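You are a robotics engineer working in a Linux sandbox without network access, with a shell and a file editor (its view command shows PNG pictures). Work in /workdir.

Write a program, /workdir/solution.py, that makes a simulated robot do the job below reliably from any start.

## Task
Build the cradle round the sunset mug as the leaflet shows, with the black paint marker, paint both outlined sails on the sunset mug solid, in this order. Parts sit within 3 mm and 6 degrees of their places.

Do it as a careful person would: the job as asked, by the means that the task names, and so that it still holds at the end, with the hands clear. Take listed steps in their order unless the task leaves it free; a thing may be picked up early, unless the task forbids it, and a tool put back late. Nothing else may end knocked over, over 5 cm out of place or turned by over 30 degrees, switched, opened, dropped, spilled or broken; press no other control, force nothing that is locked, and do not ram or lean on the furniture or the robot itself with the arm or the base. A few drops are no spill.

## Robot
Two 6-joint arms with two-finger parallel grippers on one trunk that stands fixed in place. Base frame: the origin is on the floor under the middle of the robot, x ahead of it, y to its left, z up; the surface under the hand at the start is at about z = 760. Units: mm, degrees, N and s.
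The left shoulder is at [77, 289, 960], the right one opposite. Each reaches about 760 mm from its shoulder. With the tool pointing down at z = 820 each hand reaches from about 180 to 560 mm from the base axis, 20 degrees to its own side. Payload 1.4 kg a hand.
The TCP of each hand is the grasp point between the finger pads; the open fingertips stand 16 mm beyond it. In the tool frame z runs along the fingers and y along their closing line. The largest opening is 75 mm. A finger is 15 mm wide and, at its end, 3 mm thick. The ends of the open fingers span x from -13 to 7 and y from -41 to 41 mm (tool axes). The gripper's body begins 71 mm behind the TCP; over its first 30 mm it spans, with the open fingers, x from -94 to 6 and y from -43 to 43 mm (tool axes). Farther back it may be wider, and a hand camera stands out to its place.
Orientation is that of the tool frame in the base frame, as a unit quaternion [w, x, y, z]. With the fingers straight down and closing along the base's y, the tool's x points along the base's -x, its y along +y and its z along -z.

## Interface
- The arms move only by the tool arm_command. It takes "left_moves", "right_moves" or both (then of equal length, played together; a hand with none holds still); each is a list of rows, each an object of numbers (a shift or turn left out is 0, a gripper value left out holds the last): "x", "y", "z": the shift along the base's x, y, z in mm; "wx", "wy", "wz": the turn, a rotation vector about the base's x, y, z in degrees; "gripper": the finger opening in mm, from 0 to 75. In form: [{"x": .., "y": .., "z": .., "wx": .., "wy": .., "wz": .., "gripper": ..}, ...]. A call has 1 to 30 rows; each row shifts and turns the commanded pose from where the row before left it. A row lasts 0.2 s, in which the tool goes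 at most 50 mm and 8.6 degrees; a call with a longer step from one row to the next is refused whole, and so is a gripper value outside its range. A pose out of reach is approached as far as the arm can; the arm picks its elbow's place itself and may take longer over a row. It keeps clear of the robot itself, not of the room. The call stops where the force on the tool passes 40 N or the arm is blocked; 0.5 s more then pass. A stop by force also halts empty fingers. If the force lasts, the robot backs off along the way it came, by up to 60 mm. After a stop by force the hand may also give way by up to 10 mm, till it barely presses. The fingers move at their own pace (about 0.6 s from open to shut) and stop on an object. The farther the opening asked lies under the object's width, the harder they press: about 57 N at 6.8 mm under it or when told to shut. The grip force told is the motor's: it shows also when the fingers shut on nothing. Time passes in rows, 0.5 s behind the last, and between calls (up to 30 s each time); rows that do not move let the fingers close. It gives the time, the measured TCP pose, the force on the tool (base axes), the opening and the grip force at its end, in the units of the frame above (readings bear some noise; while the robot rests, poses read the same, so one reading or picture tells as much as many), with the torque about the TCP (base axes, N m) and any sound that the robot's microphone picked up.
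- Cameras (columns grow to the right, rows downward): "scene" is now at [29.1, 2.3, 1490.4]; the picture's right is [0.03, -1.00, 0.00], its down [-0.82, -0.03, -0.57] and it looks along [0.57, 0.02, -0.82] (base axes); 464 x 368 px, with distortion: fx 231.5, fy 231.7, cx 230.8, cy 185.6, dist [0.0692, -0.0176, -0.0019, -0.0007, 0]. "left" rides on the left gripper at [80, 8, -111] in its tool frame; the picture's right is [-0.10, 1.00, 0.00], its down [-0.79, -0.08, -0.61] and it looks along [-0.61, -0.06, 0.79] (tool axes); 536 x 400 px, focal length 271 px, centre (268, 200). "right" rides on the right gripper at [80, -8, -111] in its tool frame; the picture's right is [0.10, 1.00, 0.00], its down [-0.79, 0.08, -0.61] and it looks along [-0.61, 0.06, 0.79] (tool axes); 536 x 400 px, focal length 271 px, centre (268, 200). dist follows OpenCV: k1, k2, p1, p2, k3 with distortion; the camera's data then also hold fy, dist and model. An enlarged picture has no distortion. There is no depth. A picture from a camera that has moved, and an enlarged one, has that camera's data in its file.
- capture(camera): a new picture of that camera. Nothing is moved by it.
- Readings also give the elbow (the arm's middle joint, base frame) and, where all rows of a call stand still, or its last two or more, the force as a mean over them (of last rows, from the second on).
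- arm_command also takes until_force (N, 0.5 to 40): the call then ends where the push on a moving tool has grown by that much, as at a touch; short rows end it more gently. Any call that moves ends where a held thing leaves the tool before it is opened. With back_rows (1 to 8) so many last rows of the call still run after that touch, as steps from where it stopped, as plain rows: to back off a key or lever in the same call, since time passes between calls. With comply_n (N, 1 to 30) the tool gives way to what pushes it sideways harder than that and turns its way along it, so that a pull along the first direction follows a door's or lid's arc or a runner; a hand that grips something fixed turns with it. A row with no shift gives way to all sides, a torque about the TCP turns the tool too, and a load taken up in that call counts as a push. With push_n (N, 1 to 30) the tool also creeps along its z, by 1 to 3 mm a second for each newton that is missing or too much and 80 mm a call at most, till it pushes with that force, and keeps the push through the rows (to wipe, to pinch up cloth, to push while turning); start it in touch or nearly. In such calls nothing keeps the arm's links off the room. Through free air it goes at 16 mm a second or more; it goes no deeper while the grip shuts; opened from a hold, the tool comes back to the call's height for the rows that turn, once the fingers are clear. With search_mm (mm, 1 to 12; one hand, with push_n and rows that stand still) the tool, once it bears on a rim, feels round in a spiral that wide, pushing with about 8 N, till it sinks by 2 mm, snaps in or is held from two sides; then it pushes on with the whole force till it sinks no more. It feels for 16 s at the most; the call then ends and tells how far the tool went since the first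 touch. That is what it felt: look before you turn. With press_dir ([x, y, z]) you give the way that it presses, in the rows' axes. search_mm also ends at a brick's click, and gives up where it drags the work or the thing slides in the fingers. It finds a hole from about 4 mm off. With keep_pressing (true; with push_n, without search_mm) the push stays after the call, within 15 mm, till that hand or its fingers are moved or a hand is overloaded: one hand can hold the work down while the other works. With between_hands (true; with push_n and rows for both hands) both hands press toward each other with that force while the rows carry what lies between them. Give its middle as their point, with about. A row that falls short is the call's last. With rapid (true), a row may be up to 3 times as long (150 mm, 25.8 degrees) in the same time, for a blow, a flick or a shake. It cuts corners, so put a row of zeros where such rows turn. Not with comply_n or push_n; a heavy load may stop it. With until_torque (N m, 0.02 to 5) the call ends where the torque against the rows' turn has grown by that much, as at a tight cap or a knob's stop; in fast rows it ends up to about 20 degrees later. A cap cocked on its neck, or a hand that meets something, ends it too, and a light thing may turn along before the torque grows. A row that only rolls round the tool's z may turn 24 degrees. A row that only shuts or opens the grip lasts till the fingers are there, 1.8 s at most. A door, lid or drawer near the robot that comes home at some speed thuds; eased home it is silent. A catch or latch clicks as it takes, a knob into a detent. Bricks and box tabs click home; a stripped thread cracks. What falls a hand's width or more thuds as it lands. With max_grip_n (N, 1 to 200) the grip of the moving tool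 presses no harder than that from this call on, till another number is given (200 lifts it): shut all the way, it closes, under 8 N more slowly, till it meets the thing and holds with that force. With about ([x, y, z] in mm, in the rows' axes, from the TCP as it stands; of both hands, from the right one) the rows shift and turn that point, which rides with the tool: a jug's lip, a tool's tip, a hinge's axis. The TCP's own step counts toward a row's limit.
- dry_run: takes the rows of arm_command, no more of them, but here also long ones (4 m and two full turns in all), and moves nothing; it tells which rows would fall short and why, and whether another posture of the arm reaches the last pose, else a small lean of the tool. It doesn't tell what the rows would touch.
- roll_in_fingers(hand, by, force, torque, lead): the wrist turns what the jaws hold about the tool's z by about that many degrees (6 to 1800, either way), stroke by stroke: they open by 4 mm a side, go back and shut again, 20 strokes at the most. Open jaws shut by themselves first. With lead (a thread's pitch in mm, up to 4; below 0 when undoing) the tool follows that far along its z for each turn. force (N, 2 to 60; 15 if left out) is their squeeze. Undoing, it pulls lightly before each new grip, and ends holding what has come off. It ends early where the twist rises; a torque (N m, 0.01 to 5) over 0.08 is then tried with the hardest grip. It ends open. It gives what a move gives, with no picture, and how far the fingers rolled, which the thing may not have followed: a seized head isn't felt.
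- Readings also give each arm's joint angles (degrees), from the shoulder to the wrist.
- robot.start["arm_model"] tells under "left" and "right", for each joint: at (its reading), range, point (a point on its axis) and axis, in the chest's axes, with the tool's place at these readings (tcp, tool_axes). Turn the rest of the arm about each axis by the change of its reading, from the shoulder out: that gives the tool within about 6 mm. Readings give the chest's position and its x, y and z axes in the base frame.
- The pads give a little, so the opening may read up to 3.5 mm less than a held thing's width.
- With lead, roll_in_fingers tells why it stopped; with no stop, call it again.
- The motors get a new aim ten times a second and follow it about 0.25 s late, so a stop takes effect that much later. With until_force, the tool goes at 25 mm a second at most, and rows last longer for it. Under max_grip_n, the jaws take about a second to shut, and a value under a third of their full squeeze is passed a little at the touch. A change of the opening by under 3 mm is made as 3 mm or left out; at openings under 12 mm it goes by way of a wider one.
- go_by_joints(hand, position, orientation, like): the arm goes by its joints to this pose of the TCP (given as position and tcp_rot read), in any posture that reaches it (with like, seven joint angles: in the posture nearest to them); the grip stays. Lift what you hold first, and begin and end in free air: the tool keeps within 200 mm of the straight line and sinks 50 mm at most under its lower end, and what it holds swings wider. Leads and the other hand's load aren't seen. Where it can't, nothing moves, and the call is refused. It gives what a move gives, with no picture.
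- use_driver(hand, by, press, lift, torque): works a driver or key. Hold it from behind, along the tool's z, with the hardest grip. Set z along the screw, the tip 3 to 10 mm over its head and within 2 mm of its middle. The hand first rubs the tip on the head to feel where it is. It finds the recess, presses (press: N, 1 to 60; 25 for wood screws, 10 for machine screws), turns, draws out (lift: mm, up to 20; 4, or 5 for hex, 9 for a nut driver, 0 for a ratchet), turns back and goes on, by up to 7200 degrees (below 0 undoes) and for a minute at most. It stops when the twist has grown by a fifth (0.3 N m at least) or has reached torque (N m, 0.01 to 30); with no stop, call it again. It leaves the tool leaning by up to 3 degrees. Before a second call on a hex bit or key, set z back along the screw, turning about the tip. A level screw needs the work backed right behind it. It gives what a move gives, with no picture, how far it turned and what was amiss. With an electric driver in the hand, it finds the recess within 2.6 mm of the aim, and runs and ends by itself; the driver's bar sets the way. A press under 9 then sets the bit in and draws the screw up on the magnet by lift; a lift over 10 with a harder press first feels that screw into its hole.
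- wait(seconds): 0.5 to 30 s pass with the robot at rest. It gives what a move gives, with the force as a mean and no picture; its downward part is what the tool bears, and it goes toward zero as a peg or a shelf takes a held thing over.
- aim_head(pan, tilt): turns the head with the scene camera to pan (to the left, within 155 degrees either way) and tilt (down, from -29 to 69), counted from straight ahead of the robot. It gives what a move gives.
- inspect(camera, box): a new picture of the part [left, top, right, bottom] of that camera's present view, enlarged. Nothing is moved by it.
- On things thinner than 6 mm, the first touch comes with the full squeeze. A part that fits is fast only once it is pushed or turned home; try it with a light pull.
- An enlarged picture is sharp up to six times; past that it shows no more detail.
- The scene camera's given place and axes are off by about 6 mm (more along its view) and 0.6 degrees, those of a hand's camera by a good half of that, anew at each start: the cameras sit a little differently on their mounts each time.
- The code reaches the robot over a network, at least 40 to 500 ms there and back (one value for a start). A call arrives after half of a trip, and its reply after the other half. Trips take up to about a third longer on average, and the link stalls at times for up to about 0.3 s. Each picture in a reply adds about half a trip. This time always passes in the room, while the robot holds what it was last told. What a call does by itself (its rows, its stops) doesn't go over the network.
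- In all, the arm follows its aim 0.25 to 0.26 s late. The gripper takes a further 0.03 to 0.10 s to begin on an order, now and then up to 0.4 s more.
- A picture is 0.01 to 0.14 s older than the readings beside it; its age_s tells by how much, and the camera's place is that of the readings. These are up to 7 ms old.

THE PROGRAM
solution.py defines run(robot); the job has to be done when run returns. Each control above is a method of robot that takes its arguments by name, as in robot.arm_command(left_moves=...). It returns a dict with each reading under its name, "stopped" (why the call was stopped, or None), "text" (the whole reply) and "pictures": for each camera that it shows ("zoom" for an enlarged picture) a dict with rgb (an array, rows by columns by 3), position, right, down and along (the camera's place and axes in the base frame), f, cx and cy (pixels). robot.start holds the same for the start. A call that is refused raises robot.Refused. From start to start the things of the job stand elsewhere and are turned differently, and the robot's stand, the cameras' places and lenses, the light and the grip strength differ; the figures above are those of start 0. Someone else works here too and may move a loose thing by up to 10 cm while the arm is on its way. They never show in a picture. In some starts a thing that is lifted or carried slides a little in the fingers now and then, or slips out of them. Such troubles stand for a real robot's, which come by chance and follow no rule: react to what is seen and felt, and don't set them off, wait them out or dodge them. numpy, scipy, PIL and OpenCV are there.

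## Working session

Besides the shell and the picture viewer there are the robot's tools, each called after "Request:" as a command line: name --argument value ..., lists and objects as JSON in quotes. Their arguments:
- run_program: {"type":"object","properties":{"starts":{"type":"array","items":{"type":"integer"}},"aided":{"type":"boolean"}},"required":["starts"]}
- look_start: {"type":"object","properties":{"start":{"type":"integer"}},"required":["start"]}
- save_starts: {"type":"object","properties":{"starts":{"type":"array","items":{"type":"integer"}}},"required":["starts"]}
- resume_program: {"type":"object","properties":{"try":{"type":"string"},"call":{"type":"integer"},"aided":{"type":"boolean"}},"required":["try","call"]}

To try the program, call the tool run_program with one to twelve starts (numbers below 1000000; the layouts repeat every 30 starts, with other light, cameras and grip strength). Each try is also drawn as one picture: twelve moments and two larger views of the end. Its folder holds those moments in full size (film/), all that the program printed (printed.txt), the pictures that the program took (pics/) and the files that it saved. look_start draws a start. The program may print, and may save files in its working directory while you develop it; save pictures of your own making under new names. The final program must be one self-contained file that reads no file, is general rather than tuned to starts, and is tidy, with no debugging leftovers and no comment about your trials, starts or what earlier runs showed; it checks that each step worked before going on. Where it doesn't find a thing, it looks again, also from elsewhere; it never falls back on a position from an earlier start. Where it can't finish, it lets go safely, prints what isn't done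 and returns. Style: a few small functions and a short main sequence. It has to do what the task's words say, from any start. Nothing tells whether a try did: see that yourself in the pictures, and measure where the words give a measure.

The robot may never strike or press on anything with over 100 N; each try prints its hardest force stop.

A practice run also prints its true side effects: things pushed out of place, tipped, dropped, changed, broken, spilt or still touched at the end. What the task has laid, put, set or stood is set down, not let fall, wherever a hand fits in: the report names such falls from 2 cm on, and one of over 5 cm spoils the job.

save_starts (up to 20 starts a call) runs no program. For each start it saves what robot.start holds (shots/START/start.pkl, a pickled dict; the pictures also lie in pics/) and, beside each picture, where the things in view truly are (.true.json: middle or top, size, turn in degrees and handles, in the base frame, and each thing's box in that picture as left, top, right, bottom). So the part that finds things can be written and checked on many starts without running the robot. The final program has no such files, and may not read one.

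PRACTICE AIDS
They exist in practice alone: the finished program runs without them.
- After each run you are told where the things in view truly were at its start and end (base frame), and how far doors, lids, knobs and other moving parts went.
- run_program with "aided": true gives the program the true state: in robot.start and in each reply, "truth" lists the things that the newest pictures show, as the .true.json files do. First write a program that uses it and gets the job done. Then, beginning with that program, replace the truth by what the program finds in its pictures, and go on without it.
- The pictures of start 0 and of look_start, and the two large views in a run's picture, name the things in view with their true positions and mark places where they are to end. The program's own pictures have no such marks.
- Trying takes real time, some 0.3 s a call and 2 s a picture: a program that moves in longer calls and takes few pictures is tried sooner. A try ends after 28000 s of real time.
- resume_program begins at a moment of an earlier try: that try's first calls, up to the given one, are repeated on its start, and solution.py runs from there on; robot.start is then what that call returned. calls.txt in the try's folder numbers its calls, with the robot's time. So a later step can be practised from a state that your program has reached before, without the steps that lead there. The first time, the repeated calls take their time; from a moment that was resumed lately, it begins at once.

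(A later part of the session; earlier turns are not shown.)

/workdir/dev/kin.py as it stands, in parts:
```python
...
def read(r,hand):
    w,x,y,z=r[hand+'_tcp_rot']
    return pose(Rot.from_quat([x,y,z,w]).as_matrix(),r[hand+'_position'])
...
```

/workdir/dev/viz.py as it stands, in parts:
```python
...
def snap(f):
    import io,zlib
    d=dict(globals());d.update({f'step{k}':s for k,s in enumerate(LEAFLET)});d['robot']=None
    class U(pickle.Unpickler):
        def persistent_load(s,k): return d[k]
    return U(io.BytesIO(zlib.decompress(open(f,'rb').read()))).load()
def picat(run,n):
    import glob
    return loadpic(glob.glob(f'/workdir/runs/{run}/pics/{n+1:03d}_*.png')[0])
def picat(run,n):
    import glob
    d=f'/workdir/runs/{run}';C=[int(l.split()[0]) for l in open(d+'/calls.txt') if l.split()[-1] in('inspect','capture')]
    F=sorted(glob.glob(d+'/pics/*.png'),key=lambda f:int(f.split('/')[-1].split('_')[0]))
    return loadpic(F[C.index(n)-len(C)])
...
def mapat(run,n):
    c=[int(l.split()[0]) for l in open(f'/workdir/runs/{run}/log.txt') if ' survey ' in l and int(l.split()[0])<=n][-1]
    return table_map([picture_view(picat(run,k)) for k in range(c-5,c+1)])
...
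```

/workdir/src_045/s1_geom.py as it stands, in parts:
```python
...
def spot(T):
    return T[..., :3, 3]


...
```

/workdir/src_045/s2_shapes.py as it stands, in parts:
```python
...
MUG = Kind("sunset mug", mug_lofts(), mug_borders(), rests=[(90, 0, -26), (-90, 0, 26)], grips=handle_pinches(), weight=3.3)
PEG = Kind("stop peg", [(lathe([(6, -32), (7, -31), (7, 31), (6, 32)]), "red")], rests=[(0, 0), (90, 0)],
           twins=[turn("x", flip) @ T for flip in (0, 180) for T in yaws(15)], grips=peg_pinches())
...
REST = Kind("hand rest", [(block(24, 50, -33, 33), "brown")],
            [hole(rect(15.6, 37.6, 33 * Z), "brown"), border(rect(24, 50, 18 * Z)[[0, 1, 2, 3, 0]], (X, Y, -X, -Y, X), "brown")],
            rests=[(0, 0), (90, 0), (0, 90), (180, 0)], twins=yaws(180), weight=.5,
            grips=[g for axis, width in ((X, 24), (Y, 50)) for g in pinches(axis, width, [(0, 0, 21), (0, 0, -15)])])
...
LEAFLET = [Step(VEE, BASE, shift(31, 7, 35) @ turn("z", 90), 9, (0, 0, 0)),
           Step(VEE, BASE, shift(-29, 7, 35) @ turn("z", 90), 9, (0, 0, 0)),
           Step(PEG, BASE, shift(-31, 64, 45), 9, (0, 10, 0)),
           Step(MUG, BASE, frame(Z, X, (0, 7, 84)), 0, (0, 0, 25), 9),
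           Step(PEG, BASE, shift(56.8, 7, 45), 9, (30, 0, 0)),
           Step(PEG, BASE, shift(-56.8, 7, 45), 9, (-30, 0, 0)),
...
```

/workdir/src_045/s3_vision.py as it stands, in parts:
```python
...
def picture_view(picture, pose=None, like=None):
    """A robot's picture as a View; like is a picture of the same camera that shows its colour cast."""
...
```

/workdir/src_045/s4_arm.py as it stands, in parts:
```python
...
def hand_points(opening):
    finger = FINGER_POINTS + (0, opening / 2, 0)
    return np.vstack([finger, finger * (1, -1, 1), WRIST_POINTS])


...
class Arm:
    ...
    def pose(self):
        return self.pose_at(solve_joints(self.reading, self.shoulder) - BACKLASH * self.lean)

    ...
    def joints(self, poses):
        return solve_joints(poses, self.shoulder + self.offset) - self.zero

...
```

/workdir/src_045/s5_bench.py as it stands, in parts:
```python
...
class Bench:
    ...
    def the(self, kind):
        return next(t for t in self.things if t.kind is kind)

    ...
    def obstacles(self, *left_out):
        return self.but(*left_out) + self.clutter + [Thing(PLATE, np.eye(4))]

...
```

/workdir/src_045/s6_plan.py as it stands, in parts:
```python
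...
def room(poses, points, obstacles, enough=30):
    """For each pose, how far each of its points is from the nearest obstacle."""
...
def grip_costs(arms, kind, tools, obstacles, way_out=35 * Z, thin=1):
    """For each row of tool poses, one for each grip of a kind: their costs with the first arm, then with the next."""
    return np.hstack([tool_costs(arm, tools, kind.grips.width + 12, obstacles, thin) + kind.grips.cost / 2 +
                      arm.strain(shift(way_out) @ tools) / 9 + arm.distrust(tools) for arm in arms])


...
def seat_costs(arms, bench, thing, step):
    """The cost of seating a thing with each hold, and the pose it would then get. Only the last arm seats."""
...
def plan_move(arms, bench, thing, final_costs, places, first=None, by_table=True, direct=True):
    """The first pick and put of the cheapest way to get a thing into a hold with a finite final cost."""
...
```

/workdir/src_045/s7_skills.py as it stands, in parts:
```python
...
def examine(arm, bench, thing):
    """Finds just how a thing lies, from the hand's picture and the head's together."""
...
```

```bash
cd /workdir; cat src/s6_plan.py
```

```text
# ---------------------------------------------------------------- planning

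Plan = namedtuple("Plan", "cost arm thing grip put final")
HOVER, SET_DOWN_COST = 14, 3
MARKER_PLACE, SPARE_PLACES = (330, -510), [(310, 0), (330, 300)]
WORK_REACH = 330
BASE_MARKS = np.vstack([rect(146, 170, 22 * Z), ring(80, 22 * Z, 4)])


def room(poses, points, obstacles, enough=30):
    """For each pose, how far each of its points is from the nearest obstacle."""
    placed = (points @ poses[:, :3, :3].transpose(0, 2, 1) + spot(poses)[:, None]).reshape(-1, 3)
    free = np.full(len(placed), float(enough))
    low, high = placed.min(0) - enough, placed.max(0) + enough
    for other in obstacles:
        if (other.corners.max(0) > low).all() and (other.corners.min(0) < high).all():
            free = np.minimum(free, other.kind.distance(apply(inv(other.pose), placed), enough))
    return free.reshape(len(poses), -1)


def heights(poses, points):
    return poses[:, 2, :3] @ points.T + poses[:, 2, 3:] - TABLE


def tool_costs(arm, poses, openings, obstacles, thin=1):
    """Strain plus a cost for being cramped; infinite where the hand would hit something."""
    costs, openings = arm.strain(poses).ravel(), np.broadcast_to(openings, poses.shape[:-2]).ravel()
    flat = poses.reshape(-1, 4, 4)
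    for opening in np.unique(openings):
        points = np.vstack([hand_points(min(opening, 75)), fingertips(opening - 12)])
        play = np.minimum(.03 * norm(points - (0, 0, 16), axis=1), 6)
        index = np.flatnonzero((costs < 4) & (openings == opening))
        for part in np.array_split(index, 1 + len(index) // 1500):
            free = (heights(flat[part], points) - play + np.where(points[:, 2] > 0, 8, 2)).min(1)
            free[heights(flat[part], fingertips(0)).min(1) < -2.5] = -1
            if (free > 0).any():
                around = (room(flat[part[free > 0]], points[::thin], obstacles, 20) - play[::thin]).min(1)
                free[free > 0] = np.minimum(free[free > 0] + 3, around)
            costs[part] += np.where(free > 0, 2.5 * np.exp(-free.clip(0) / 3), np.inf)
    return np.where(arm.strain(flat) < 4, costs, np.inf).reshape(poses.shape[:-2])


def grip_costs(arms, kind, tools, obstacles, way_out=35 * Z, thin=1):
    """For each row of tool poses, one for each grip of a kind: their costs with the first arm, then with the next."""
    return np.hstack([tool_costs(arm, tools, kind.grips.width + 12, obstacles, thin) + kind.grips.cost / 2 +
                      arm.strain(shift(way_out) @ tools) / 9 + arm.distrust(tools) for arm in arms])


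def blindness(cameras, mark, things):
    """For each pose of a hand's camera, whether it fails to see the mark."""
    q = np.einsum("nij,ni->nj", cameras[:, :3, :3], mark - spot(cameras))
    blind = (abs(q[:, :2]) > q[:, 2:] * (.95, .7)).any(1)
    for thing in things:
        blind |= thing.kind.hides(apply(inv(thing.pose), mark), apply(inv(thing.pose), spot(cameras)), 0)
    return blind


def seat_costs(arms, bench, thing, step):
    """The cost of seating a thing with each hold, and the pose it would then get. Only the last arm seats."""
    kind, base = thing.kind, bench.the(BASE)
    places = bench.the(step.host).pose @ step.place @ kind.twins
    tools = places[:, None] @ kind.grips.hold
    costs = grip_costs(arms[-1:], kind, tools, bench.obstacles(thing), base.pose[:3, :3] @ step.away + (step.depth + HOVER + 10) * Z)
    possible, others = np.isfinite(costs), bench.but(thing, base)
    cameras = tools[possible] @ arms[-1].camera
    costs[possible] += blindness(cameras, spot(places[0]), others)
    for mark in apply(base.pose, BASE_MARKS):
        costs[possible] += .25 * blindness(cameras, mark, others + [Thing(kind, places[0])])
    costs = np.pad(costs, ((0, 0), (costs.shape[1], 0)), constant_values=np.inf)
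    return 2 * costs.min(0), places[costs.argmin(0)]


def free_spot(bench, thing, liked):
    """A clear place on the table near the liked one."""
    spots = np.array([shift(x, y, TABLE + 5) for x in range(270, 520, 20) for y in range(-540, 460, 20)])
    free = room(spots, np.zeros((1, 3)), bench.obstacles(thing), 70 + thing.kind.radius)[:, 0]
    return spot(spots[np.argmax(free - .3 * norm(spot(spots)[:, :2] - liked, axis=1))]) - 5 * Z


def resting_poses(bench, thing):
    """Poses in which a thing can be set down; the flat pad also tilted as it is."""
    kind = thing.kind
    places = [free_spot(bench, thing, liked) for liked in ([MARKER_PLACE] if kind is MARKER else SPARE_PLACES)]
    rests = kind.rests + [moved_to(thing.pose, 0)] * (kind is PAD and not kind.steady(thing.pose))
    return np.array([shift(place - apply(rest, kind.corners)[:, 2].min() * Z) @ yaw @ rest
                     for place, rest, yaw in product(places, rests, yaws(120 if kind is PEG else 30))])


def plan_move(arms, bench, thing, final_costs, places, first=None, by_table=True, direct=True):
    """The first pick and put of the cheapest way to get a thing into a hold with a finite final cost."""
    kind, grips, obstacles = thing.kind, thing.kind.grips, bench.obstacles(thing)
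    picks = grip_costs(arms, kind, (thing.pose @ kind.twins)[:, None] @ grips.pick, obstacles)
    picks += np.repeat([0 if first in (None, arm) else SET_DOWN_COST for arm in arms], len(grips.pick))
    onward, final = final_costs, np.full(len(final_costs), direct)
    if by_table and not (direct and (picks + final_costs).min() < SET_DOWN_COST + final_costs.min() + 1):
        rests = resting_poses(bench, thing)[:, None] @ kind.twins
        puts, repicks = (np.array([grip_costs(arms, kind, poses[:, None] @ tools, obstacles, thin=4) for poses in rests])
                         for tools in (grips.hold, grips.pick))
        for _ in range(4):
            by_rest = puts.min(1) + SET_DOWN_COST + (repicks.min(1) + onward).min(1, keepdims=True)
            onward = np.minimum(final_costs, by_rest.min(0))
        final &= final_costs <= onward
        onward, rest = np.where(final, final_costs, by_rest.min(0)), by_rest.argmin(0)
        places = np.where(final[:, None, None], places, rests[rest, puts.argmin(1)[rest, range(len(rest))]])
    twin, hold = np.unravel_index((picks + onward).argmin(), picks.shape)
    hand, k = divmod(hold, len(grips.pick))
    grip = Grip(kind.twins[twin] @ grips.pick[k], kind.twins[twin] @ grips.hold[k], grips.width[k], grips.cost[k])
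    return Plan(picks[twin, hold] + onward[hold], arms[hand], thing, grip, places[hold] @ inv(kind.twins[twin]), final[hold])


def raised(arm, joints, height):
    """Joint angles that put the tool higher: straight up where the arm can, else by its shoulder."""
    higher = shift(height * Z) @ arm.pose_at(joints)
    if np.isfinite(arm.strain(higher)):
        return arm.joints(higher)
    return joints - (0, np.degrees(height / norm(spot(higher) - arm.shoulder)), 0, 0, 0, 0)


def spare_room(arm, route, points, obstacles):
    """By how much a route keeps more than a safe distance; near its ends it need not beat them."""
    poses = np.array([arm.pose_at(q) for a, b in zip(route, route[1:]) for q in np.linspace(a, b, arm.steps(a, b, 14))])
    free = np.minimum(room(poses, points, obstacles, 20), heights(poses, points)).min(1)
    wanted = [free[end] - 1 + .12 * norm(spot(poses) - spot(poses[end]), axis=1) - 2 for end in (0, -1)]
    return (free - np.minimum(14, np.minimum(*wanted))).min()


def travel(arm, bench, goal, least_room=-6, **gripper):
    """Goes to a pose on the lowest route that is clear of everything."""
    start, end = arm.joints(arm.pose), arm.joints(goal)
    points = hand_points(max(arm.opening, gripper.get("gripper", 0)))
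    if arm.held:
        points = np.vstack([points, apply(arm.held.pose, arm.held.kind.points)])
    best = (least_room, None)
    for up, down in sorted(product((0, 25, 55, 90, 130, 170), repeat=2), key=lambda lifts: sum(lifts) + max(lifts)):
        route = [start] + [raised(arm, q, lift) for q, lift in ((start, up), (end, down)) if lift] + [end]
        best = max(best, (spare_room(arm, route, points, bench.obstacles()), route), key=lambda b: b[0])
        if best[0] > 0:
            break
    if best[1] is None:
        raise Setback(f"no clear way for the {arm.side} hand")
    arm.follow(*(Leg(q, 18 if arm.held else 28) for q in best[1][1:]), **gripper)
    arm.learn(end)


def work_place(arm, bearing):
    """A pose of the base in which the arm reaches all seats: the mug will lie across its reach."""
    return shift(*arm.shoulder[:2], TABLE) @ turn("z", bearing) @ shift(WORK_REACH * X) @ turn("z", 90)


def drag_route(arm, bench, tool, turning):
    """Poses through which the base turns into a clear work place, or the end of one stroke toward it."""
    base, obstacles = bench.the(BASE), bench.obstacles(bench.the(BASE))
    points = np.vstack([BASE.points, apply(tool, hand_points(10)[::4])])
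    bearings = np.arange(-20, 21, 2)
    ends = np.array([work_place(arm, b) for b in bearings])
    end = ends[np.argmax(room(ends, points, obstacles, 60).min(1) - abs(bearings))]
    end, best = end if turning else moved_to(base.pose, spot(end) + 30 * X), (0, None)
    for aside in range(-60, 61, 15):
        via = shift(aside * Y) @ between(base.pose, end, 2)[0]
        poses = np.array(between(base.pose, via, 14) + between(via, end, 14))
        if np.isfinite(arm.strain(poses @ tool)).all():
            free = room(poses, points, obstacles, 45).min(1)
            stroke = poses[abs(norm(spot(poses) - spot(base.pose), axis=1) - 70).argmin()]
            best = max(best, (free.min() + free.mean() / 3 - abs(aside) / 20, [via, end] if turning else [stroke]), key=lambda b: b[0])
    if best[1] is None:
        raise Setback("no clear way for the cradle base")
    return best[1]
```

View /workdir/pics/m.png

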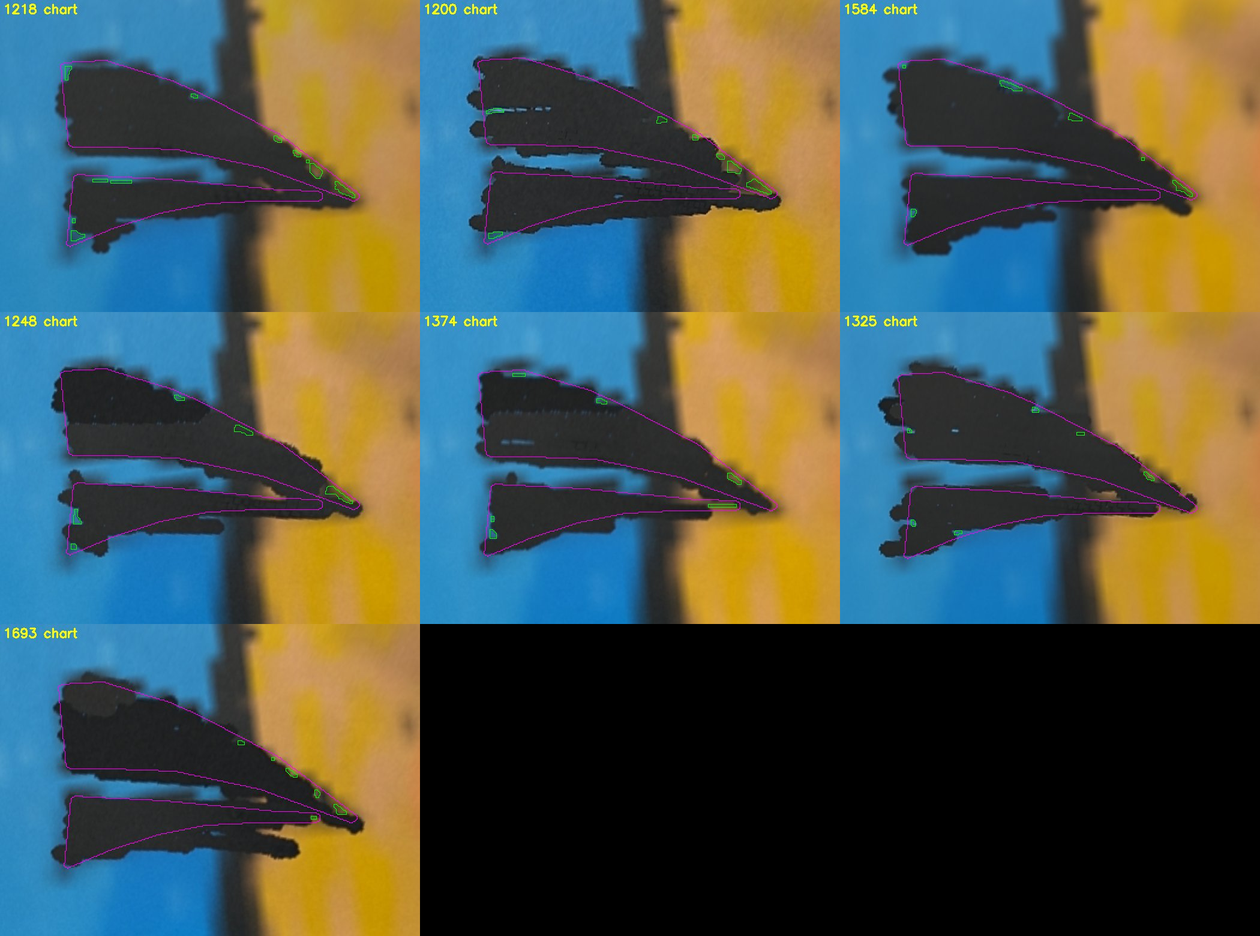

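```bash
cd /workdir/dev; ./c 45/72 262 300 2>/dev/null | head -30 || true; ls ../runs/045_start72 | grep -E 'v02[6-9]|snap02[6-9]'; cat v; cat t57.py; cat load.py; cat viz.py
```

```text
snap0268.pkl
snap0277e.pkl
snap0280e.pkl
snap0281.pkl
snap0290e.pkl
snap0293e.pkl
snap0294.pkl
v0260_peg.jpg
v0266_base.jpg
v0267_peg.jpg
v0275_map.jpg
v0277_exmug.jpg
v0280_exmug.jpg
v0288_map.jpg
v0290_exmug.jpg
v0293_exmug.jpg
#!/usr/bin/env python3
# v cols scale run:n,n,n run:n ...   (nearest picture at or before n)
import sys,glob,subprocess
fs=[]
for a in sys.argv[3:]:
    r,ns=a.split(':');r=r.split('/');L=sorted(glob.glob(f'/workdir/runs/{int(r[0]):03d}_*'+(f'start{r[1]}' if r[1:] else '')+'/v*.jpg'))
    for n in ns.split(','):
        k=int(''.join(c for c in n if c.isdigit()));tag=''.join(c for c in n if not c.isdigit())
        fs.append([f for f in L if int(f.split('/')[-1][1:5])<=k and tag in f.split('/')[-1]][-1])
subprocess.run(['python3','/workdir/dev/mont.py',*sys.argv[1:3],*fs])
exec(open('load.py').read())
run='044_start81'
view_from_above=lambda *a,**k:None
for n in (465,475,485):
    arms,b,c,(arm,t)=snap(f'../runs/{run}/snap{n:04d}e.pkl');b.view=mapat(run,n);near=picture_view(picat(run,n),arm.pose@arm.camera,arm.lens);arm.look=lambda *a:near
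    examine(arm,b,t)
    tools=(t.pose@PAD.twins)[:,None]@PAD.grips.pick
    c=grip_costs(arms[:1],PAD,tools,b.obstacles(t))
    if n==465:
        for i,k in zip(*np.nonzero(np.isfinite(c))): print(c[i,k].round(1),PAD.grips.width[k],tools[i,k][:3,2],PAD.grips.pick[k][:3,2])
    p=plan_move(arms,b,t,*seat_costs(arms,b,t,LEAFLET[7]),first=arm);print(p.cost,p.arm.side,p.put[2,:3],spot(p.put))
import glob as _g
for _f in sorted(_g.glob('/workdir/src/s*.py'))+['/workdir/dev/viz.py']: exec(compile(open(_f).read(),_f,'exec'))
def loadpic(f):
    import json
    f=f.replace('.png','');p=json.load(open(f+'.json'));p['rgb']=cv2.imread(f+'.png')[...,::-1].copy();return p
import pickle,time
np.set_printoptions(precision=2,suppress=True,linewidth=200)
def draw(view,things,scale=1,others=(),col=(0,255,0)):
    im=cv2.resize((view.image*190).clip(0,255).astype(np.uint8),None,fx=scale,fy=scale,interpolation=cv2.INTER_CUBIC)
    for t in things:
        P=shown_outline(t.kind,t.pose,view.eye,4/scale*norm(apply(t.pose,t.kind.corners.mean(0))-view.eye)/view.f,[o for o in others if o is not t])[:,:3]
        for u in (view.project(apply(t.pose,P))+.5)*scale-.5:
            if abs(u).max()<5000: cv2.circle(im,tuple((u*16).round().astype(int).tolist()),10,col if hasattr(t.kind,'name') else (255,0,255),-1,cv2.LINE_AA,4)
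    return im
def sheet(ims,cols,name='/workdir/pics/m.png',scale=1):
    h=max(i.shape[0] for i in ims);w=max(i.shape[1] for i in ims)
    o=np.zeros((h*((len(ims)+cols-1)//cols),w*cols,3),np.uint8)
    for k,i in enumerate(ims): o[k//cols*h:k//cols*h+i.shape[0],k%cols*w:k%cols*w+i.shape[1]]=i
    cv2.imwrite(name,cv2.resize(o[...,::-1],None,fx=scale,fy=scale,interpolation=cv2.INTER_AREA))
PC=dict(dusky=(90,60,90),pink=(255,170,170),pale=(255,255,170),amber=(230,160,40),brown=(120,60,20),red=(255,0,0),sunset=(255,0,200),blue=(0,80,255),black=(60,60,60),white=(255,255,255))
def labels(v):
    L=np.dstack([v.paint(p) for p in PC]+[np.full(v.image.shape[:2],.4)]);return np.array(list(PC.values())+[(0,200,0)],np.uint8)[L.argmax(2)]
def snap(f):
    import io,zlib
    d=dict(globals());d.update({f'step{k}':s for k,s in enumerate(LEAFLET)});d['robot']=None
    class U(pickle.Unpickler):
        def persistent_load(s,k): return d[k]
    return U(io.BytesIO(zlib.decompress(open(f,'rb').read()))).load()
def picat(run,n):
    import glob
    return loadpic(glob.glob(f'/workdir/runs/{run}/pics/{n+1:03d}_*.png')[0])
def picat(run,n):
    import glob
    d=f'/workdir/runs/{run}';C=[int(l.split()[0]) for l in open(d+'/calls.txt') if l.split()[-1] in('inspect','capture')]
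    F=sorted(glob.glob(d+'/pics/*.png'),key=lambda f:int(f.split('/')[-1].split('_')[0]))
    return loadpic(F[C.index(n)-len(C)])
def case(run,n):
    "the refit whose picture is call n"
    arms,b,c,(arm,thing,a,k)=snap(f'/workdir/runs/{run}/snap{n-1:04d}r.pkl');pic=picat(run,n)
    arm.look=lambda *a:picture_view(pic,arm.pose@arm.camera,arm.lens)
    others=b.but(thing)+arm.hiders()+([Thing(arm.held.kind,arm.pose@arm.held.pose)] if arm.held and arm.held.kind is not thing.kind else [])
    if len(a)==3: a=((4, 1.5, 3, 7, 7, 7) if thing.kind is MUG else a[0],a[2])
    if len(a)==2 and np.ndim(a[1])==0: a=a[:1]
    return arm,b,thing,a,k,others
def hitpic(kind,T,v,others):
    im=(v.image*190).clip(0,255).astype(np.uint8);pixel=norm(spot(T)-v.eye)/v.f
    L=shown_outline(kind,T,v.eye,4*pixel,others);L=L[v.inside(v.project(apply(T,L[:,:3])))];uv=v.project(apply(T,L[:,:3]))
    n=unit(v.project(apply(T,L[:,:3]+.1*L[:,3:6]))-uv)[:,::-1]*(1,-1);r=max(3,round(kind.slop/pixel));off,st=edges_across(v,uv,n,r,kind.edge_paints,L[:,6])
    h=(st*np.exp(-.5*(off/r*4)**2)).sum(1)>.1
    for u,k in zip(uv,h): cv2.circle(im,tuple((u*16).round().astype(int).tolist()),12,(0,255,0) if k else (255,0,255),-1,cv2.LINE_AA,4)
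    cv2.putText(im,f'{h.mean():.2f}',(5,22),0,.7,(255,255,0),2);return im
def mapat(run,n):
    c=[int(l.split()[0]) for l in open(f'/workdir/runs/{run}/log.txt') if ' survey ' in l and int(l.split()[0])<=n][-1]
    return table_map([picture_view(picat(run,k)) for k in range(c-5,c+1)])
def specs(args):
    for a in args:
        if ':' in a:
            r,ns=a.split(':');r=r.split('/')
            for n in ns.split(','): yield f'{int(r[0]):03d}_start{r[1]}',int(n)
def excase(name):
    f,png,pose,ff,c,p=pickle.load(open(f'/workdir/dev/cases/{name}','rb'))
    arms,b,_,(arm,t)=snap(f);b.view=View(cv2.imdecode(png,1)/150,pose,ff,c)
    return arm,b,t,picture_view(p,arm.pose@arm.camera,arm.lens)
```

```bash
cd /workdir; cat src/s2_shapes.py
```

```text
# ---------------------------------------------------------------- shapes

Solid = namedtuple("Solid", "corners planes paint")
Grip = namedtuple("Grip", "pick hold width cost")  # the tool in a thing's frame, before and after lifting it
HANDLE = [50 * X + r * turn("y", np.clip(105 - 15 * k, -95, 95))[:3, 0] for k, r in
          enumerate((30.8, 31.5, 33.1, 33.5, 33, 31.8, 30.3, 29.1, 29, 29.8, 31.4, 33.3, 34.5, 34.2, 33.6))]


def ring(r, at, n=24):
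    a = np.arange(n) * 2 * np.pi / n
    return np.c_[r * np.cos(a), r * np.sin(a), 0 * a] + at


def rect(w, h, at, r=0):
    corners = np.array([(1, 1, 0), (-1, 1, 0), (-1, -1, 0), (1, -1, 0)]) * (w / 2 - r, h / 2 - r, 0) + at
    return np.vstack([np.roll(ring(r, c, 12), -3 * k, 0)[:4] for k, c in enumerate(corners)]) if r else corners


def block(w, h, z0, z1, x=0, y=0):
    return [rect(w, h, (x, y, z)) for z in (z0, z1)]


def cushion(w, h, z0, z1, r):
    arc = [(r - r * np.cos(a), r * np.sin(a) + .05) for a in np.radians([0, 30, 60, 90])]
    levels = [(z0 + d, k) for d, k in arc] + [(z1 - d, k) for d, k in arc[::-1]]
    return [rect(w - 2 * (r - k), h - 2 * (r - k), (0, 0, z), k) for z, k in levels]


def lathe(profile, n=24):
    return [ring(r, (0, 0, z), n) for r, z in profile]


def solids_of(loft, paint):
    """A loft (a stack of outlines) as convex pieces; paint is one for all, or one for each piece."""
    hulls = [ConvexHull(np.vstack(pair)) for pair in zip(loft, loft[1:])]
    if isinstance(paint, str):
        whole = ConvexHull(np.vstack(loft))
        hulls = [whole] if whole.volume < 1.001 * sum(h.volume for h in hulls) else hulls
        paint = [paint] * len(hulls)
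    return [Solid(h.points[h.vertices], np.unique(h.equations.round(4), axis=0), p.split()[0]) for h, p in zip(hulls, paint)]


def edges_of(loft):
    """Rows of: both ends, the normals of the faces to the right and left, and whether the edge is sharp."""
    a = np.array(loft, float)
    b = np.roll(a, -1, 1)
    walls = unit(np.cross(b[1:] - a[:-1], a[1:] - b[:-1]))
    first, last = (unit(np.cross(a[k], b[k]).sum(0)) + 0 * a[:1] for k in (0, -1))
    faces = np.vstack([-first, walls, last])
    rows = np.vstack([np.dstack(e).reshape(-1, 12) for e in
                      ((a, b, faces[:-1], faces[1:]), (a[:-1], a[1:], walls, np.roll(walls, 1, 1)))])
    return np.c_[rows, (rows[:, 6:9] * rows[:, 9:]).sum(1) < .6]


def border(line, normals, paints):
    """A line on a surface as edges, with the paints to its right."""
    normals = (normals + 0 * line)[1:]
    return np.c_[line[:-1], line[1:], normals, normals, np.ones(len(normals))], paints.split()


def hole(rim, paint):
    return border(np.vstack([rim, rim[0]]), Z, paint)


def along_edges(edges, step):
    """Evenly spaced points on edges, with their directions and their edges' last columns."""
    run = edges[:, 3:6] - edges[:, :3]
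    ends = np.cumsum(norm(run, axis=1))
    at = np.arange(step / 2, ends[-1], step)
    i = np.searchsorted(ends, at)
    return np.c_[edges[i, 3:6] - unit(run[i]) * (ends[i] - at)[:, None], unit(run[i]), edges[i, -1]]


class Shape:
    """Painted lofts, and borders that show on their faces."""

    def __init__(self, lofts, borders=()):
        self.solids = [s for loft, paint in lofts for s in solids_of(loft, paint)]
        self.paints = sorted({s.paint for s in self.solids})
        groups = [(edges_of(loft), " ".join(np.unique(paint)).split()) for loft, paint in lofts] + list(borders)
        self.edges = np.vstack([np.c_[edges, np.full(len(edges), k)] for k, (edges, _) in enumerate(groups)])
        self.edge_paints = [paints for _, paints in groups]
        self.corners = np.vstack([s.corners for s in self.solids])
        self.low, self.high = self.corners.min(0), self.corners.max(0)
        self.radius = norm(self.corners, axis=1).max()
        self.slop = 2 if "blue" in self.paints else .8

    def distance(self, points, enough=30):
        """How far the points lie outside, up to enough."""
        out = np.full(len(points), float(enough))
        near = np.flatnonzero(((points > self.low - enough) & (points < self.high + enough)).all(1))
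        for part, solid in product(np.array_split(near, 1 + len(near) // 20000), self.solids):
            out[part] = np.minimum(out[part], (points[part] @ solid.planes[:, :3].T + solid.planes[:, 3]).max(1))
        return out

    def skin(self, step):
        """Points on the edges and faces, about step apart."""
        points = [self.corners, along_edges(self.edges, step / 2)[:, :3]]
        blend = np.array([w for w in product(range(13), repeat=3) if sum(w) == 12]) / 12
        points += [(blend @ s.corners[ConvexHull(s.corners).simplices]).reshape(-1, 3) for s in self.solids]
        points = np.vstack(points)
        return points[np.unique(np.floor(points / step), axis=0, return_index=True)[1]]

    def hides(self, eye, points, margin):
        hidden = np.zeros(len(points), bool)
        for solid in self.solids:
            rate = (points - eye) @ solid.planes[:, :3].T + 1e-9
            at = (margin - solid.planes @ np.r_[eye, 1]) / rate
            hidden |= np.where(rate < 0, at, 0).max(1) < np.where(rate > 0, at, 1).min(1)
        return hidden

    def outline(self, eye, step):
        """Points on the edges that show from eye, each with a face in view to the right of its direction."""
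        sight = eye - self.edges[:, :3]
        right, left = ((unit(sight) * self.edges[:, k:k + 3]).sum(1) for k in (6, 9))
        edges = self.edges.copy()
        edges[left > right, :6] = np.roll(edges[left > right, :6], 3, 1)
        outline = along_edges(edges[(right * left < 0) | (np.maximum(right, left) * edges[:, 12] > .2)], step)
        return outline[~self.hides(eye, outline[:, :3], -.15)]


def pinches(axis, width, points, depths=(5, 9, 12.5), angles=range(0, 360, 10)):
    """Grips that close along axis on these points; the shallower they are, the more they cost."""
    axis = unit(np.array(axis, float))
    ahead = -Z if abs(axis[2]) < .01 else -Y
    tools = [(frame(sign * axis, ahead, p) @ turn("y", a) @ shift(0, 0, -depth), depth)
             for sign, p, depth, a in product((1, -1), points, depths, angles)]
    return [Grip(T, T, width, (depth / 12) ** 4) for T, depth in tools]


class Kind(Shape):
    """A shape with the ways it rests, the turns that leave it unchanged and the ways to hold it."""

    def __init__(self, name, lofts, borders=(), rests=((0, 0),), twins=yaws(360), grips=(), weight=0.):
        super().__init__(lofts, borders)
        self.name, self.twins, self.weight = name, np.array(twins), weight
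        self.rests = [turn("xyz", *angles) for angles in rests]
        self.grips = Grip(*(np.array([g[k] for g in grips]) for k in range(4)))
        self.points = self.skin(6 + self.radius / 10)

    def steady(self, poses):
        """Whether it can stay in these poses without leaning on anything."""
        return (poses[..., 2, :3] @ np.vstack([rest[2, :3] @ self.twins[:, :3, :3] for rest in self.rests]).T).max(-1) > .99


def mug_lofts():
    foot = [(34.7 + 6.3 * np.sin(a), -41.2 - 6.3 * np.cos(a)) for a in np.radians([0, 30, 60, 90])]
    body = lathe(foot + [(41, -5), (41, 30), (41, 45.7), (40.4, 47.1), (39, 47.7)], 48)
    handle = [at + ring(1, 0, 12)[:, :2] @ (3.8 * unit(at - 50 * X), 6.6 * Y) for at in HANDLE]
    return [(body, ["white"] * 3 + ["blue", "sunset", "red", "blue", "blue"]), (handle, "blue")]


def mug_borders():
    """The foot ring, the lip, and the print's lower end, horizon and side."""
    out, around = (np.array([turn("z", a)[:3, 0] for a in np.linspace(end, 360 - end, 40)]) for end in (50, 0))
    return [border(35.8 * around - 47.5 * Z, -Z, "pale"), border(32.2 * around[::-1] - 47.5 * Z, -Z, "pale"),
            border(41 * around[::-1] + 45.7 * Z, around[::-1], "blue"),
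            border(39 * out[::-1] - 45.7 * Z, unit(out[::-1] - Z), "blue"), border(41 * out[:22] - 7.8 * Z, out[:22], "blue"),
            border(41 * out[0] + np.outer((-41, 45.7), Z), out[0], "blue sunset red amber")]


def handle_pinches():
    """Upright fingers get deepest on the sloping handle; it turns into line with them as it is lifted."""
    def rolled(tool, k, roll):
        return shift(HANDLE[k]) @ turn("z", roll) @ shift(-HANDLE[k]) @ tool
    return [Grip(rolled(g.pick, k, roll), rolled(g.hold, k, -3) @ shift(-3 * Z), 9, shallow + 3 * (7 - k) ** 2 + (a / 22) ** 4)
            for k, (roll, shallow), a in product((4, 5, 6, 7), ((0, 20), (13, 2), (21, 0)), range(-49, 50, 7))
            for g in pinches(np.cross(Y, HANDLE[k + 1] - HANDLE[k - 1]), 9, [HANDLE[k]], [10.5], [a])]


def peg_pinches():
    """Grips near the upper end, but none in which the hand's camera sees the peg end on."""
    return [Grip(g.pick @ shift(-aside * X), g.hold @ shift(-aside * X), 14, g.cost + aside / 3) for aside in (0, 2.5)
            for g in pinches(Y, 14, [(0, 0, 23)], (6, 12.5)) if g.hold[1, 1] > 0 and abs(g.hold[2, :3] @ SIGHT) < .95]


def vee_lofts():
    def slab(low, high):
        return [[(x, -8, low(z)), (x, 8, low(z)), (x, 8, high(z)), (x, -8, high(z))] for x, z in ((-33, 22), (0, 0), (33, 22))]
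    return [(slab(lambda z: -22, lambda z: z - 2.2), "brown"), (slab(lambda z: z - 2.2, lambda z: z), "amber brown")]


BASE = Kind("cradle base", [(block(146, 170, 4, 22), "amber")],
            [hole(rim + 22 * Z, "amber") for rim in
             (rect(17.6, 67.6, (-29, 7, 0)), rect(17.6, 67.6, (31, 7, 0)), rect(51.6, 25.6, (-12, -63, 0)),
              ring(7.8, (-56.8, 7, 0)), ring(7.8, (56.8, 7, 0)), ring(7.8, (-31, 64, 0)))],
            grips=pinches(Y, 9.2, [(-12, -80.4, 21)], [12], range(-40, 41, 10)) + pinches(X, 42.4, [(1, 3, 18.5)], [12], (-20, 0, 20)))
SOCKET = shift(-153, 0, 21)  # where the board keeps the cork pad
BOARD = Kind("ware board", [(block(350, 100, 0, 10), "pale"), (block(120, 30, 9, 20, 105), "amber"),
                            (block(30, 60, 9, 20, SOCKET[0, 3]), "amber")])
MUG = Kind("sunset mug", mug_lofts(), mug_borders(), rests=[(90, 0, -26), (-90, 0, 26)], grips=handle_pinches(), weight=3.3)
PEG = Kind("stop peg", [(lathe([(6, -32), (7, -31), (7, 31), (6, 32)]), "red")], rests=[(0, 0), (90, 0)],
           twins=[turn("x", flip) @ T for flip in (0, 180) for T in yaws(15)], grips=peg_pinches())
VEE = Kind("vee block", vee_lofts(), rests=[(0, 0), (90, 0), (0, 90), (180, 0)], twins=yaws(180),
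           grips=pinches(X, 66, [(0, 0, 9)]) + pinches(Y, 16, [(0, 0, -6), (21, 0, 4)]))
REST = Kind("hand rest", [(block(24, 50, -33, 33), "brown")],
            [hole(rect(15.6, 37.6, 33 * Z), "brown"), border(rect(24, 50, 18 * Z)[[0, 1, 2, 3, 0]], (X, Y, -X, -Y, X), "brown")],
            rests=[(0, 0), (90, 0), (0, 90), (180, 0)], twins=yaws(180), weight=.5,
            grips=[g for axis, width in ((X, 24), (Y, 50)) for g in pinches(axis, width, [(0, 0, 21), (0, 0, -15)])])
PAD = Kind("cork pad", [(cushion(26, 54, -3, 11, 2.8), "amber dusky"), (block(12.4, 36, -11, -2), "amber dusky")],
           rests=[(0, 0), (0, 49), (0, 90), (180, 0)], twins=yaws(180),
           grips=pinches(Y, 54, [(0, 0, 5)]) + pinches(X, 26, [(0, 0, 5)]) + pinches(Z, 22, [(0, 0, 0)]))
MARKER = Kind("black paint marker",
              [(lathe([(5.2, -64.5), (6.25, -63.5), (6.25, 31.5)], 16), "black"),
               (lathe([(4.9, 30), (4.9, 43.2), (4.1, 43.5), (4.1, 48.9), (2.7, 49.2), (2.3, 59.7)], 16), "white"),
               (lathe([(1.6, 58.7), (1.55, 61.4), (1.1, 63.8), (.45, 65)], 16), "black")],
              rests=[(0, 90)], twins=yaws(180), grips=pinches(Y, 12, [(0, 0, 8)], [11], range(0, 360, 5)))

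# Each part's place on its host, how deep it sinks in, the side to come from and how far off it may end.
Step = namedtuple("Step", "kind host place depth away play", defaults=[4.5])
LEAFLET = [Step(VEE, BASE, shift(31, 7, 35) @ turn("z", 90), 9, (0, 0, 0)),
           Step(VEE, BASE, shift(-29, 7, 35) @ turn("z", 90), 9, (0, 0, 0)),
           Step(PEG, BASE, shift(-31, 64, 45), 9, (0, 10, 0)),
           Step(MUG, BASE, frame(Z, X, (0, 7, 84)), 0, (0, 0, 25), 9),
           Step(PEG, BASE, shift(56.8, 7, 45), 9, (30, 0, 0)),
           Step(PEG, BASE, shift(-56.8, 7, 45), 9, (-30, 0, 0)),
           Step(REST, BASE, shift(-12, -63, 46) @ turn("z", 90), 9, (0, -15, 0)),
           Step(PAD, REST, shift(0, 0, 36), 8, (0, -15, 0))]

FINGER = [rect(x1 - x0, thick, ((x0 + x1) / 2, thick / 2, z)) for z, x0, x1, thick in
          ((-71, -94, 8, 22), (-50, -94, 8, 22), (-34, -53, 7.5, 16), (-12, -32, 7, 7.5), (16, -6, 6.5, 2.8))]
PALM = Shape([(block(100, 86, -110, -66, -44), "black")])
WRIST = Shape([(loft, "black") for loft in (block(104, 96, -110, -62, -44), block(60, 60, -240, -110, -44),
                                            block(90, 30, -135, -119, 30), block(40, 46, -143, -103, 88))])
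PLATE = Shape([(block(380, 900, 785, 878), "black")])


def fingers(opening, levels=FINGER):
    right = [level + (0, opening / 2, 0) for level in levels]
    return Shape([(right, "black"), ([level[::-1] * (1, -1, 1) for level in right], "black")])


class Thing:
    """A shape somewhere; seat is the leaflet's step in which it was seen to sit."""

    def __init__(self, kind, pose, lost=False):
        self.kind, self.pose, self.lost, self.seat = kind, pose, lost, None

    @property
    def corners(self):
        return apply(self.pose, self.kind.corners)
```

```bash
cd /workdir/dev; ./v 2 .7 45/72:275map,277exmug,280exmug; awk '$1>=268 && $1<=295' ../runs/045_start72/log.txt | cut -c1-200
```

```text
275 562s survey lost: [] base [390.1 -321.5 87.5]
277 571s examined mug [-0.1 0.1 0.2 0.7 -0. -0.1] off [0.4 -0.9 4. ] zero [0.1 0.3 0.3 1.1 0.3 -1.3]
280 585s examined mug [0.1 -0. 0.2 -0.4 -0.8 -0. ] off [-8.9 -6.3 1. ] zero [-0.8 0.1 0.1 -0.9 2.9 -0.4]
280 585s SETBACK no way to take hold of the sunset mug
288 592s survey lost: [] base [390.1 -321.5 87.6]
290 601s examined mug [-0.1 -0.1 -0.2 0.3 0.9 -0.4] off [0.7 -0.9 4.2] zero [0.1 0.3 0.3 1.1 0.3 -1.3]
293 615s examined mug [0. 0.1 0.2 -0.3 -0.8 0.1] off [-8.4 -6.7 1.1] zero [-0.8 0.1 0.1 -0.9 2.9 -0.4]
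293 615s SETBACK no way to take hold of the sunset mug
```

View /workdir/pics/m.png

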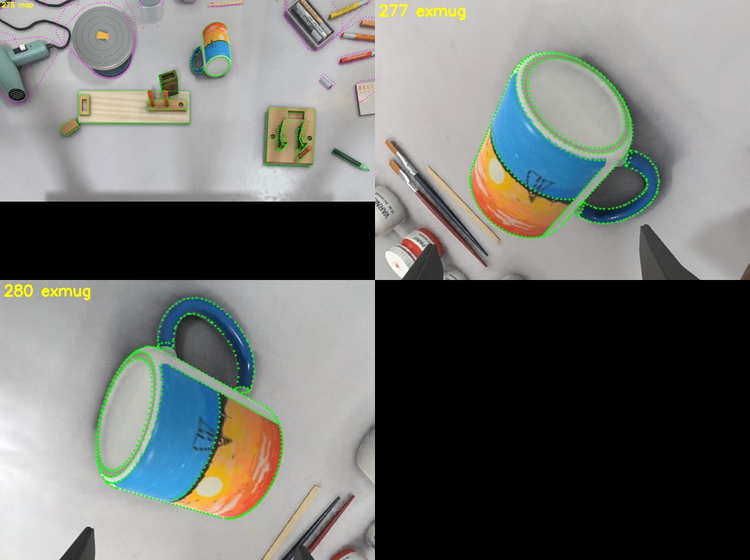

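```bash
cd /workdir/dev; cat > t57.py <<'E'
exec(open('load.py').read())
run='045_start72'
arms,b,c,_=snap(f'../runs/{run}/snap0281.pkl');t=b.the(MUG)
for out in [None]+[x for x in b.things if x.kind in (REST,PEG) and not x.seat]:
    if out: out.lost=True
    t0=time.time();p=plan_move(arms,b,t,*seat_costs(arms,b,t,LEAFLET[3]));print(out and (out.kind.name,spot(out.pose)),p.cost,p.arm.side,p.final,time.time()-t0)
    tools=(t.pose@MUG.twins)[:,None]@MUG.grips.pick
    for a in arms:
        c=grip_costs([a],MUG,tools,b.obstacles(t));c0=grip_costs([a],MUG,tools,[]);print('  ',a.side,np.isfinite(c).sum(),c.min(),np.isfinite(c0).sum(),c0.min())
        if not out:
            for k in np.argsort(c0[0])[:3]:
                print('     ',c0[0,k],a.joints(tools[0,k]),[(getattr(o.kind,'name','clutter'),room(tools[0,k][None],hand_points(21),[o]).min().round(1)) for o in b.obstacles(t) if room(tools[0,k][None],hand_points(21),[o]).min()<15])
    if out: out.lost=False
E
python t57.py
```

```text
None 17.494889295278814 left False 0.5150978565216064
   left 4 6.748354745224779 13 5.852950994119969
      5.852950994119969 [-29.34  76.15  35.3   28.97   8.8  -30.74] [('ware board', np.float64(7.1)), ('hand rest', np.float64(5.8))]
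      8.080373265558029 [-32.35  74.62  39.94  24.09  19.29 -27.61] [('ware board', np.float64(2.9)), ('hand rest', np.float64(0.7))]
      9.006950078865675 [-30.58  68.8   53.65  12.1   13.33 -30.51] [('ware board', np.float64(-1.4)), ('hand rest', np.float64(-2.3))]
   right 9 9.600775383954737 11 9.37117600214826
      9.37117600214826 [ 31.29  71.37  46.31  22.88 -18.66  11.07] [('hand rest', np.float64(9.0))]
      11.011279536117833 [ 33.33  76.93  35.14  30.87 -25.66   8.02] [('hand rest', np.float64(-0.7))]
      13.675991732431449 [29.15 66.78 55.19 17.59 -7.04 -2.15] []
('stop peg', array([492.15,  64.74, 802.  ])) 17.494889295278814 left False 0.47287654876708984
   left 4 6.748354745224779 13 5.852950994119969
   right 9 9.600775383954737 11 9.37117600214826
('stop peg', array([492.73, 109.1 , 802.  ])) 17.494889295278814 left False 0.4603550434112549
   left 4 6.748354745224779 13 5.852950994119969
   right 9 9.600775383954737 11 9.37117600214826
('hand rest', array([536.3 ,  55.95, 803.  ])) 17.481700507976786 left False 0.4693174362182617
   left 10 6.735165957922751 13 5.852950994119969
   right 11 9.37117600214826 11 9.37117600214826
```

```bash
cd /workdir/dev; cat > t57.py <<'E'
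exec(open('load.py').read())
run='045_start72'
view_from_above=lambda *a,**k:None
for n in (277,280,290,293):
    arms,b,c,(arm,t)=snap(f'../runs/{run}/snap{n:04d}e.pkl');b.view=mapat(run,n);near=picture_view(picat(run,n),arm.pose@arm.camera,arm.lens);arm.look=lambda *a:near
    examine(arm,b,t);print(n,arm.side,spot(t.pose),[a.offset for a in arms],[a.calibrated_offset for a in arms])
    sc=seat_costs(arms,b,t,LEAFLET[3])
    for first in (None,*arms):
        p=plan_move(arms,b,t,*sc,first=first);print('  first',first and first.side,p.cost,p.arm.side,p.final)
    tools=(t.pose@MUG.twins)[:,None]@MUG.grips.pick
    for a in arms:
        c=grip_costs([a],MUG,tools,b.obstacles(t));c0=grip_costs([a],MUG,tools,[]);print('  ',a.side,np.isfinite(c).sum(),np.sort(c[0])[:3],np.isfinite(c0).sum(),np.sort(c0[0])[:3], a.joints(tools[0,c[0].argmin()]),MUG.grips.cost[c[0].argmin()])
E
python t57.py
```

```text
277 left [638.84 -85.79 801.09] [array([ 0.43, -0.94,  3.97]), array([-12.62,  -3.04,   4.31])] [array([ 2.14, -0.49, -1.57]), array([-12.62,  -3.04,   4.31])]
  first None 28.060797911431784 right False
  first left 31.060797911431784 right False
  first right 28.060797911431784 right False
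   left 3 [14.22 21.21 24.45] 12 [ 8.17  8.94 10.45] [-25.04  75.64  37.6   26.71  -6.3  -34.12] 22.623864490130455
   right 10 [ 9.58 13.64 14.78] 11 [ 9.36 13.64 14.78] [ 30.65  72.68  43.99  24.34 -17.69  11.02] 16.28331398128543
280 right [638.9  -85.83 801.32] [array([ 0.43, -0.94,  3.97]), array([-8.92, -6.34,  0.98])] [array([ 2.14, -0.49, -1.57]), array([-12.62,  -3.04,   4.31])]
  first None 17.494889295278814 left False
  first left 17.494889295278814 left False
  first right 20.494889295278814 left False
   left 4 [ 6.75 13.97 21.15] 13 [5.85 8.08 9.01] [-29.34  76.15  35.3   28.97   8.8  -30.74] 8.405919165357556
   right 9 [ 9.6  13.68 14.81] 11 [ 9.37 11.01 13.68] [ 31.29  71.37  46.31  22.88 -18.66  11.07] 16.28331398128543
290 left [638.87 -85.91 801.12] [array([ 0.73, -0.87,  4.25]), array([-8.92, -6.34,  0.98])] [array([ 2.14, -0.49, -1.57]), array([-12.62,  -3.04,   4.31])]
  first None 28.11678250691773 right False
  first left 31.11678250691773 right False
  first right 28.11678250691773 right False
   left 4 [14.23 21.2  24.56] 12 [ 8.17  8.95 10.45] [-25.02  75.78  37.4   26.81  -6.49 -34.1 ] 22.623864490130455
   right 11 [ 9.56 13.63 14.76] 11 [ 9.35 13.63 14.76] [ 31.14  72.    44.52  24.74 -18.1   11.47] 16.28331398128543
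293 right [638.9  -85.81 801.31] [array([ 0.73, -0.87,  4.25]), array([-8.35, -6.67,  1.09])] [array([ 2.14, -0.49, -1.57]), array([-12.62,  -3.04,   4.31])]
  first None 17.49838991690588 left False
  first left 17.49838991690588 left False
  first right 20.49838991690588 left False
   left 4 [ 6.75 13.95 21.12] 13 [5.85 8.08 9.  ] [-29.35  76.16  35.29  29.05   8.81 -30.79] 8.405919165357556
   right 9 [ 9.59 13.67 14.8 ] 11 [ 9.36 10.99 13.67] [ 31.33  71.31  46.42  22.92 -18.63  11.12] 16.28331398128543
```

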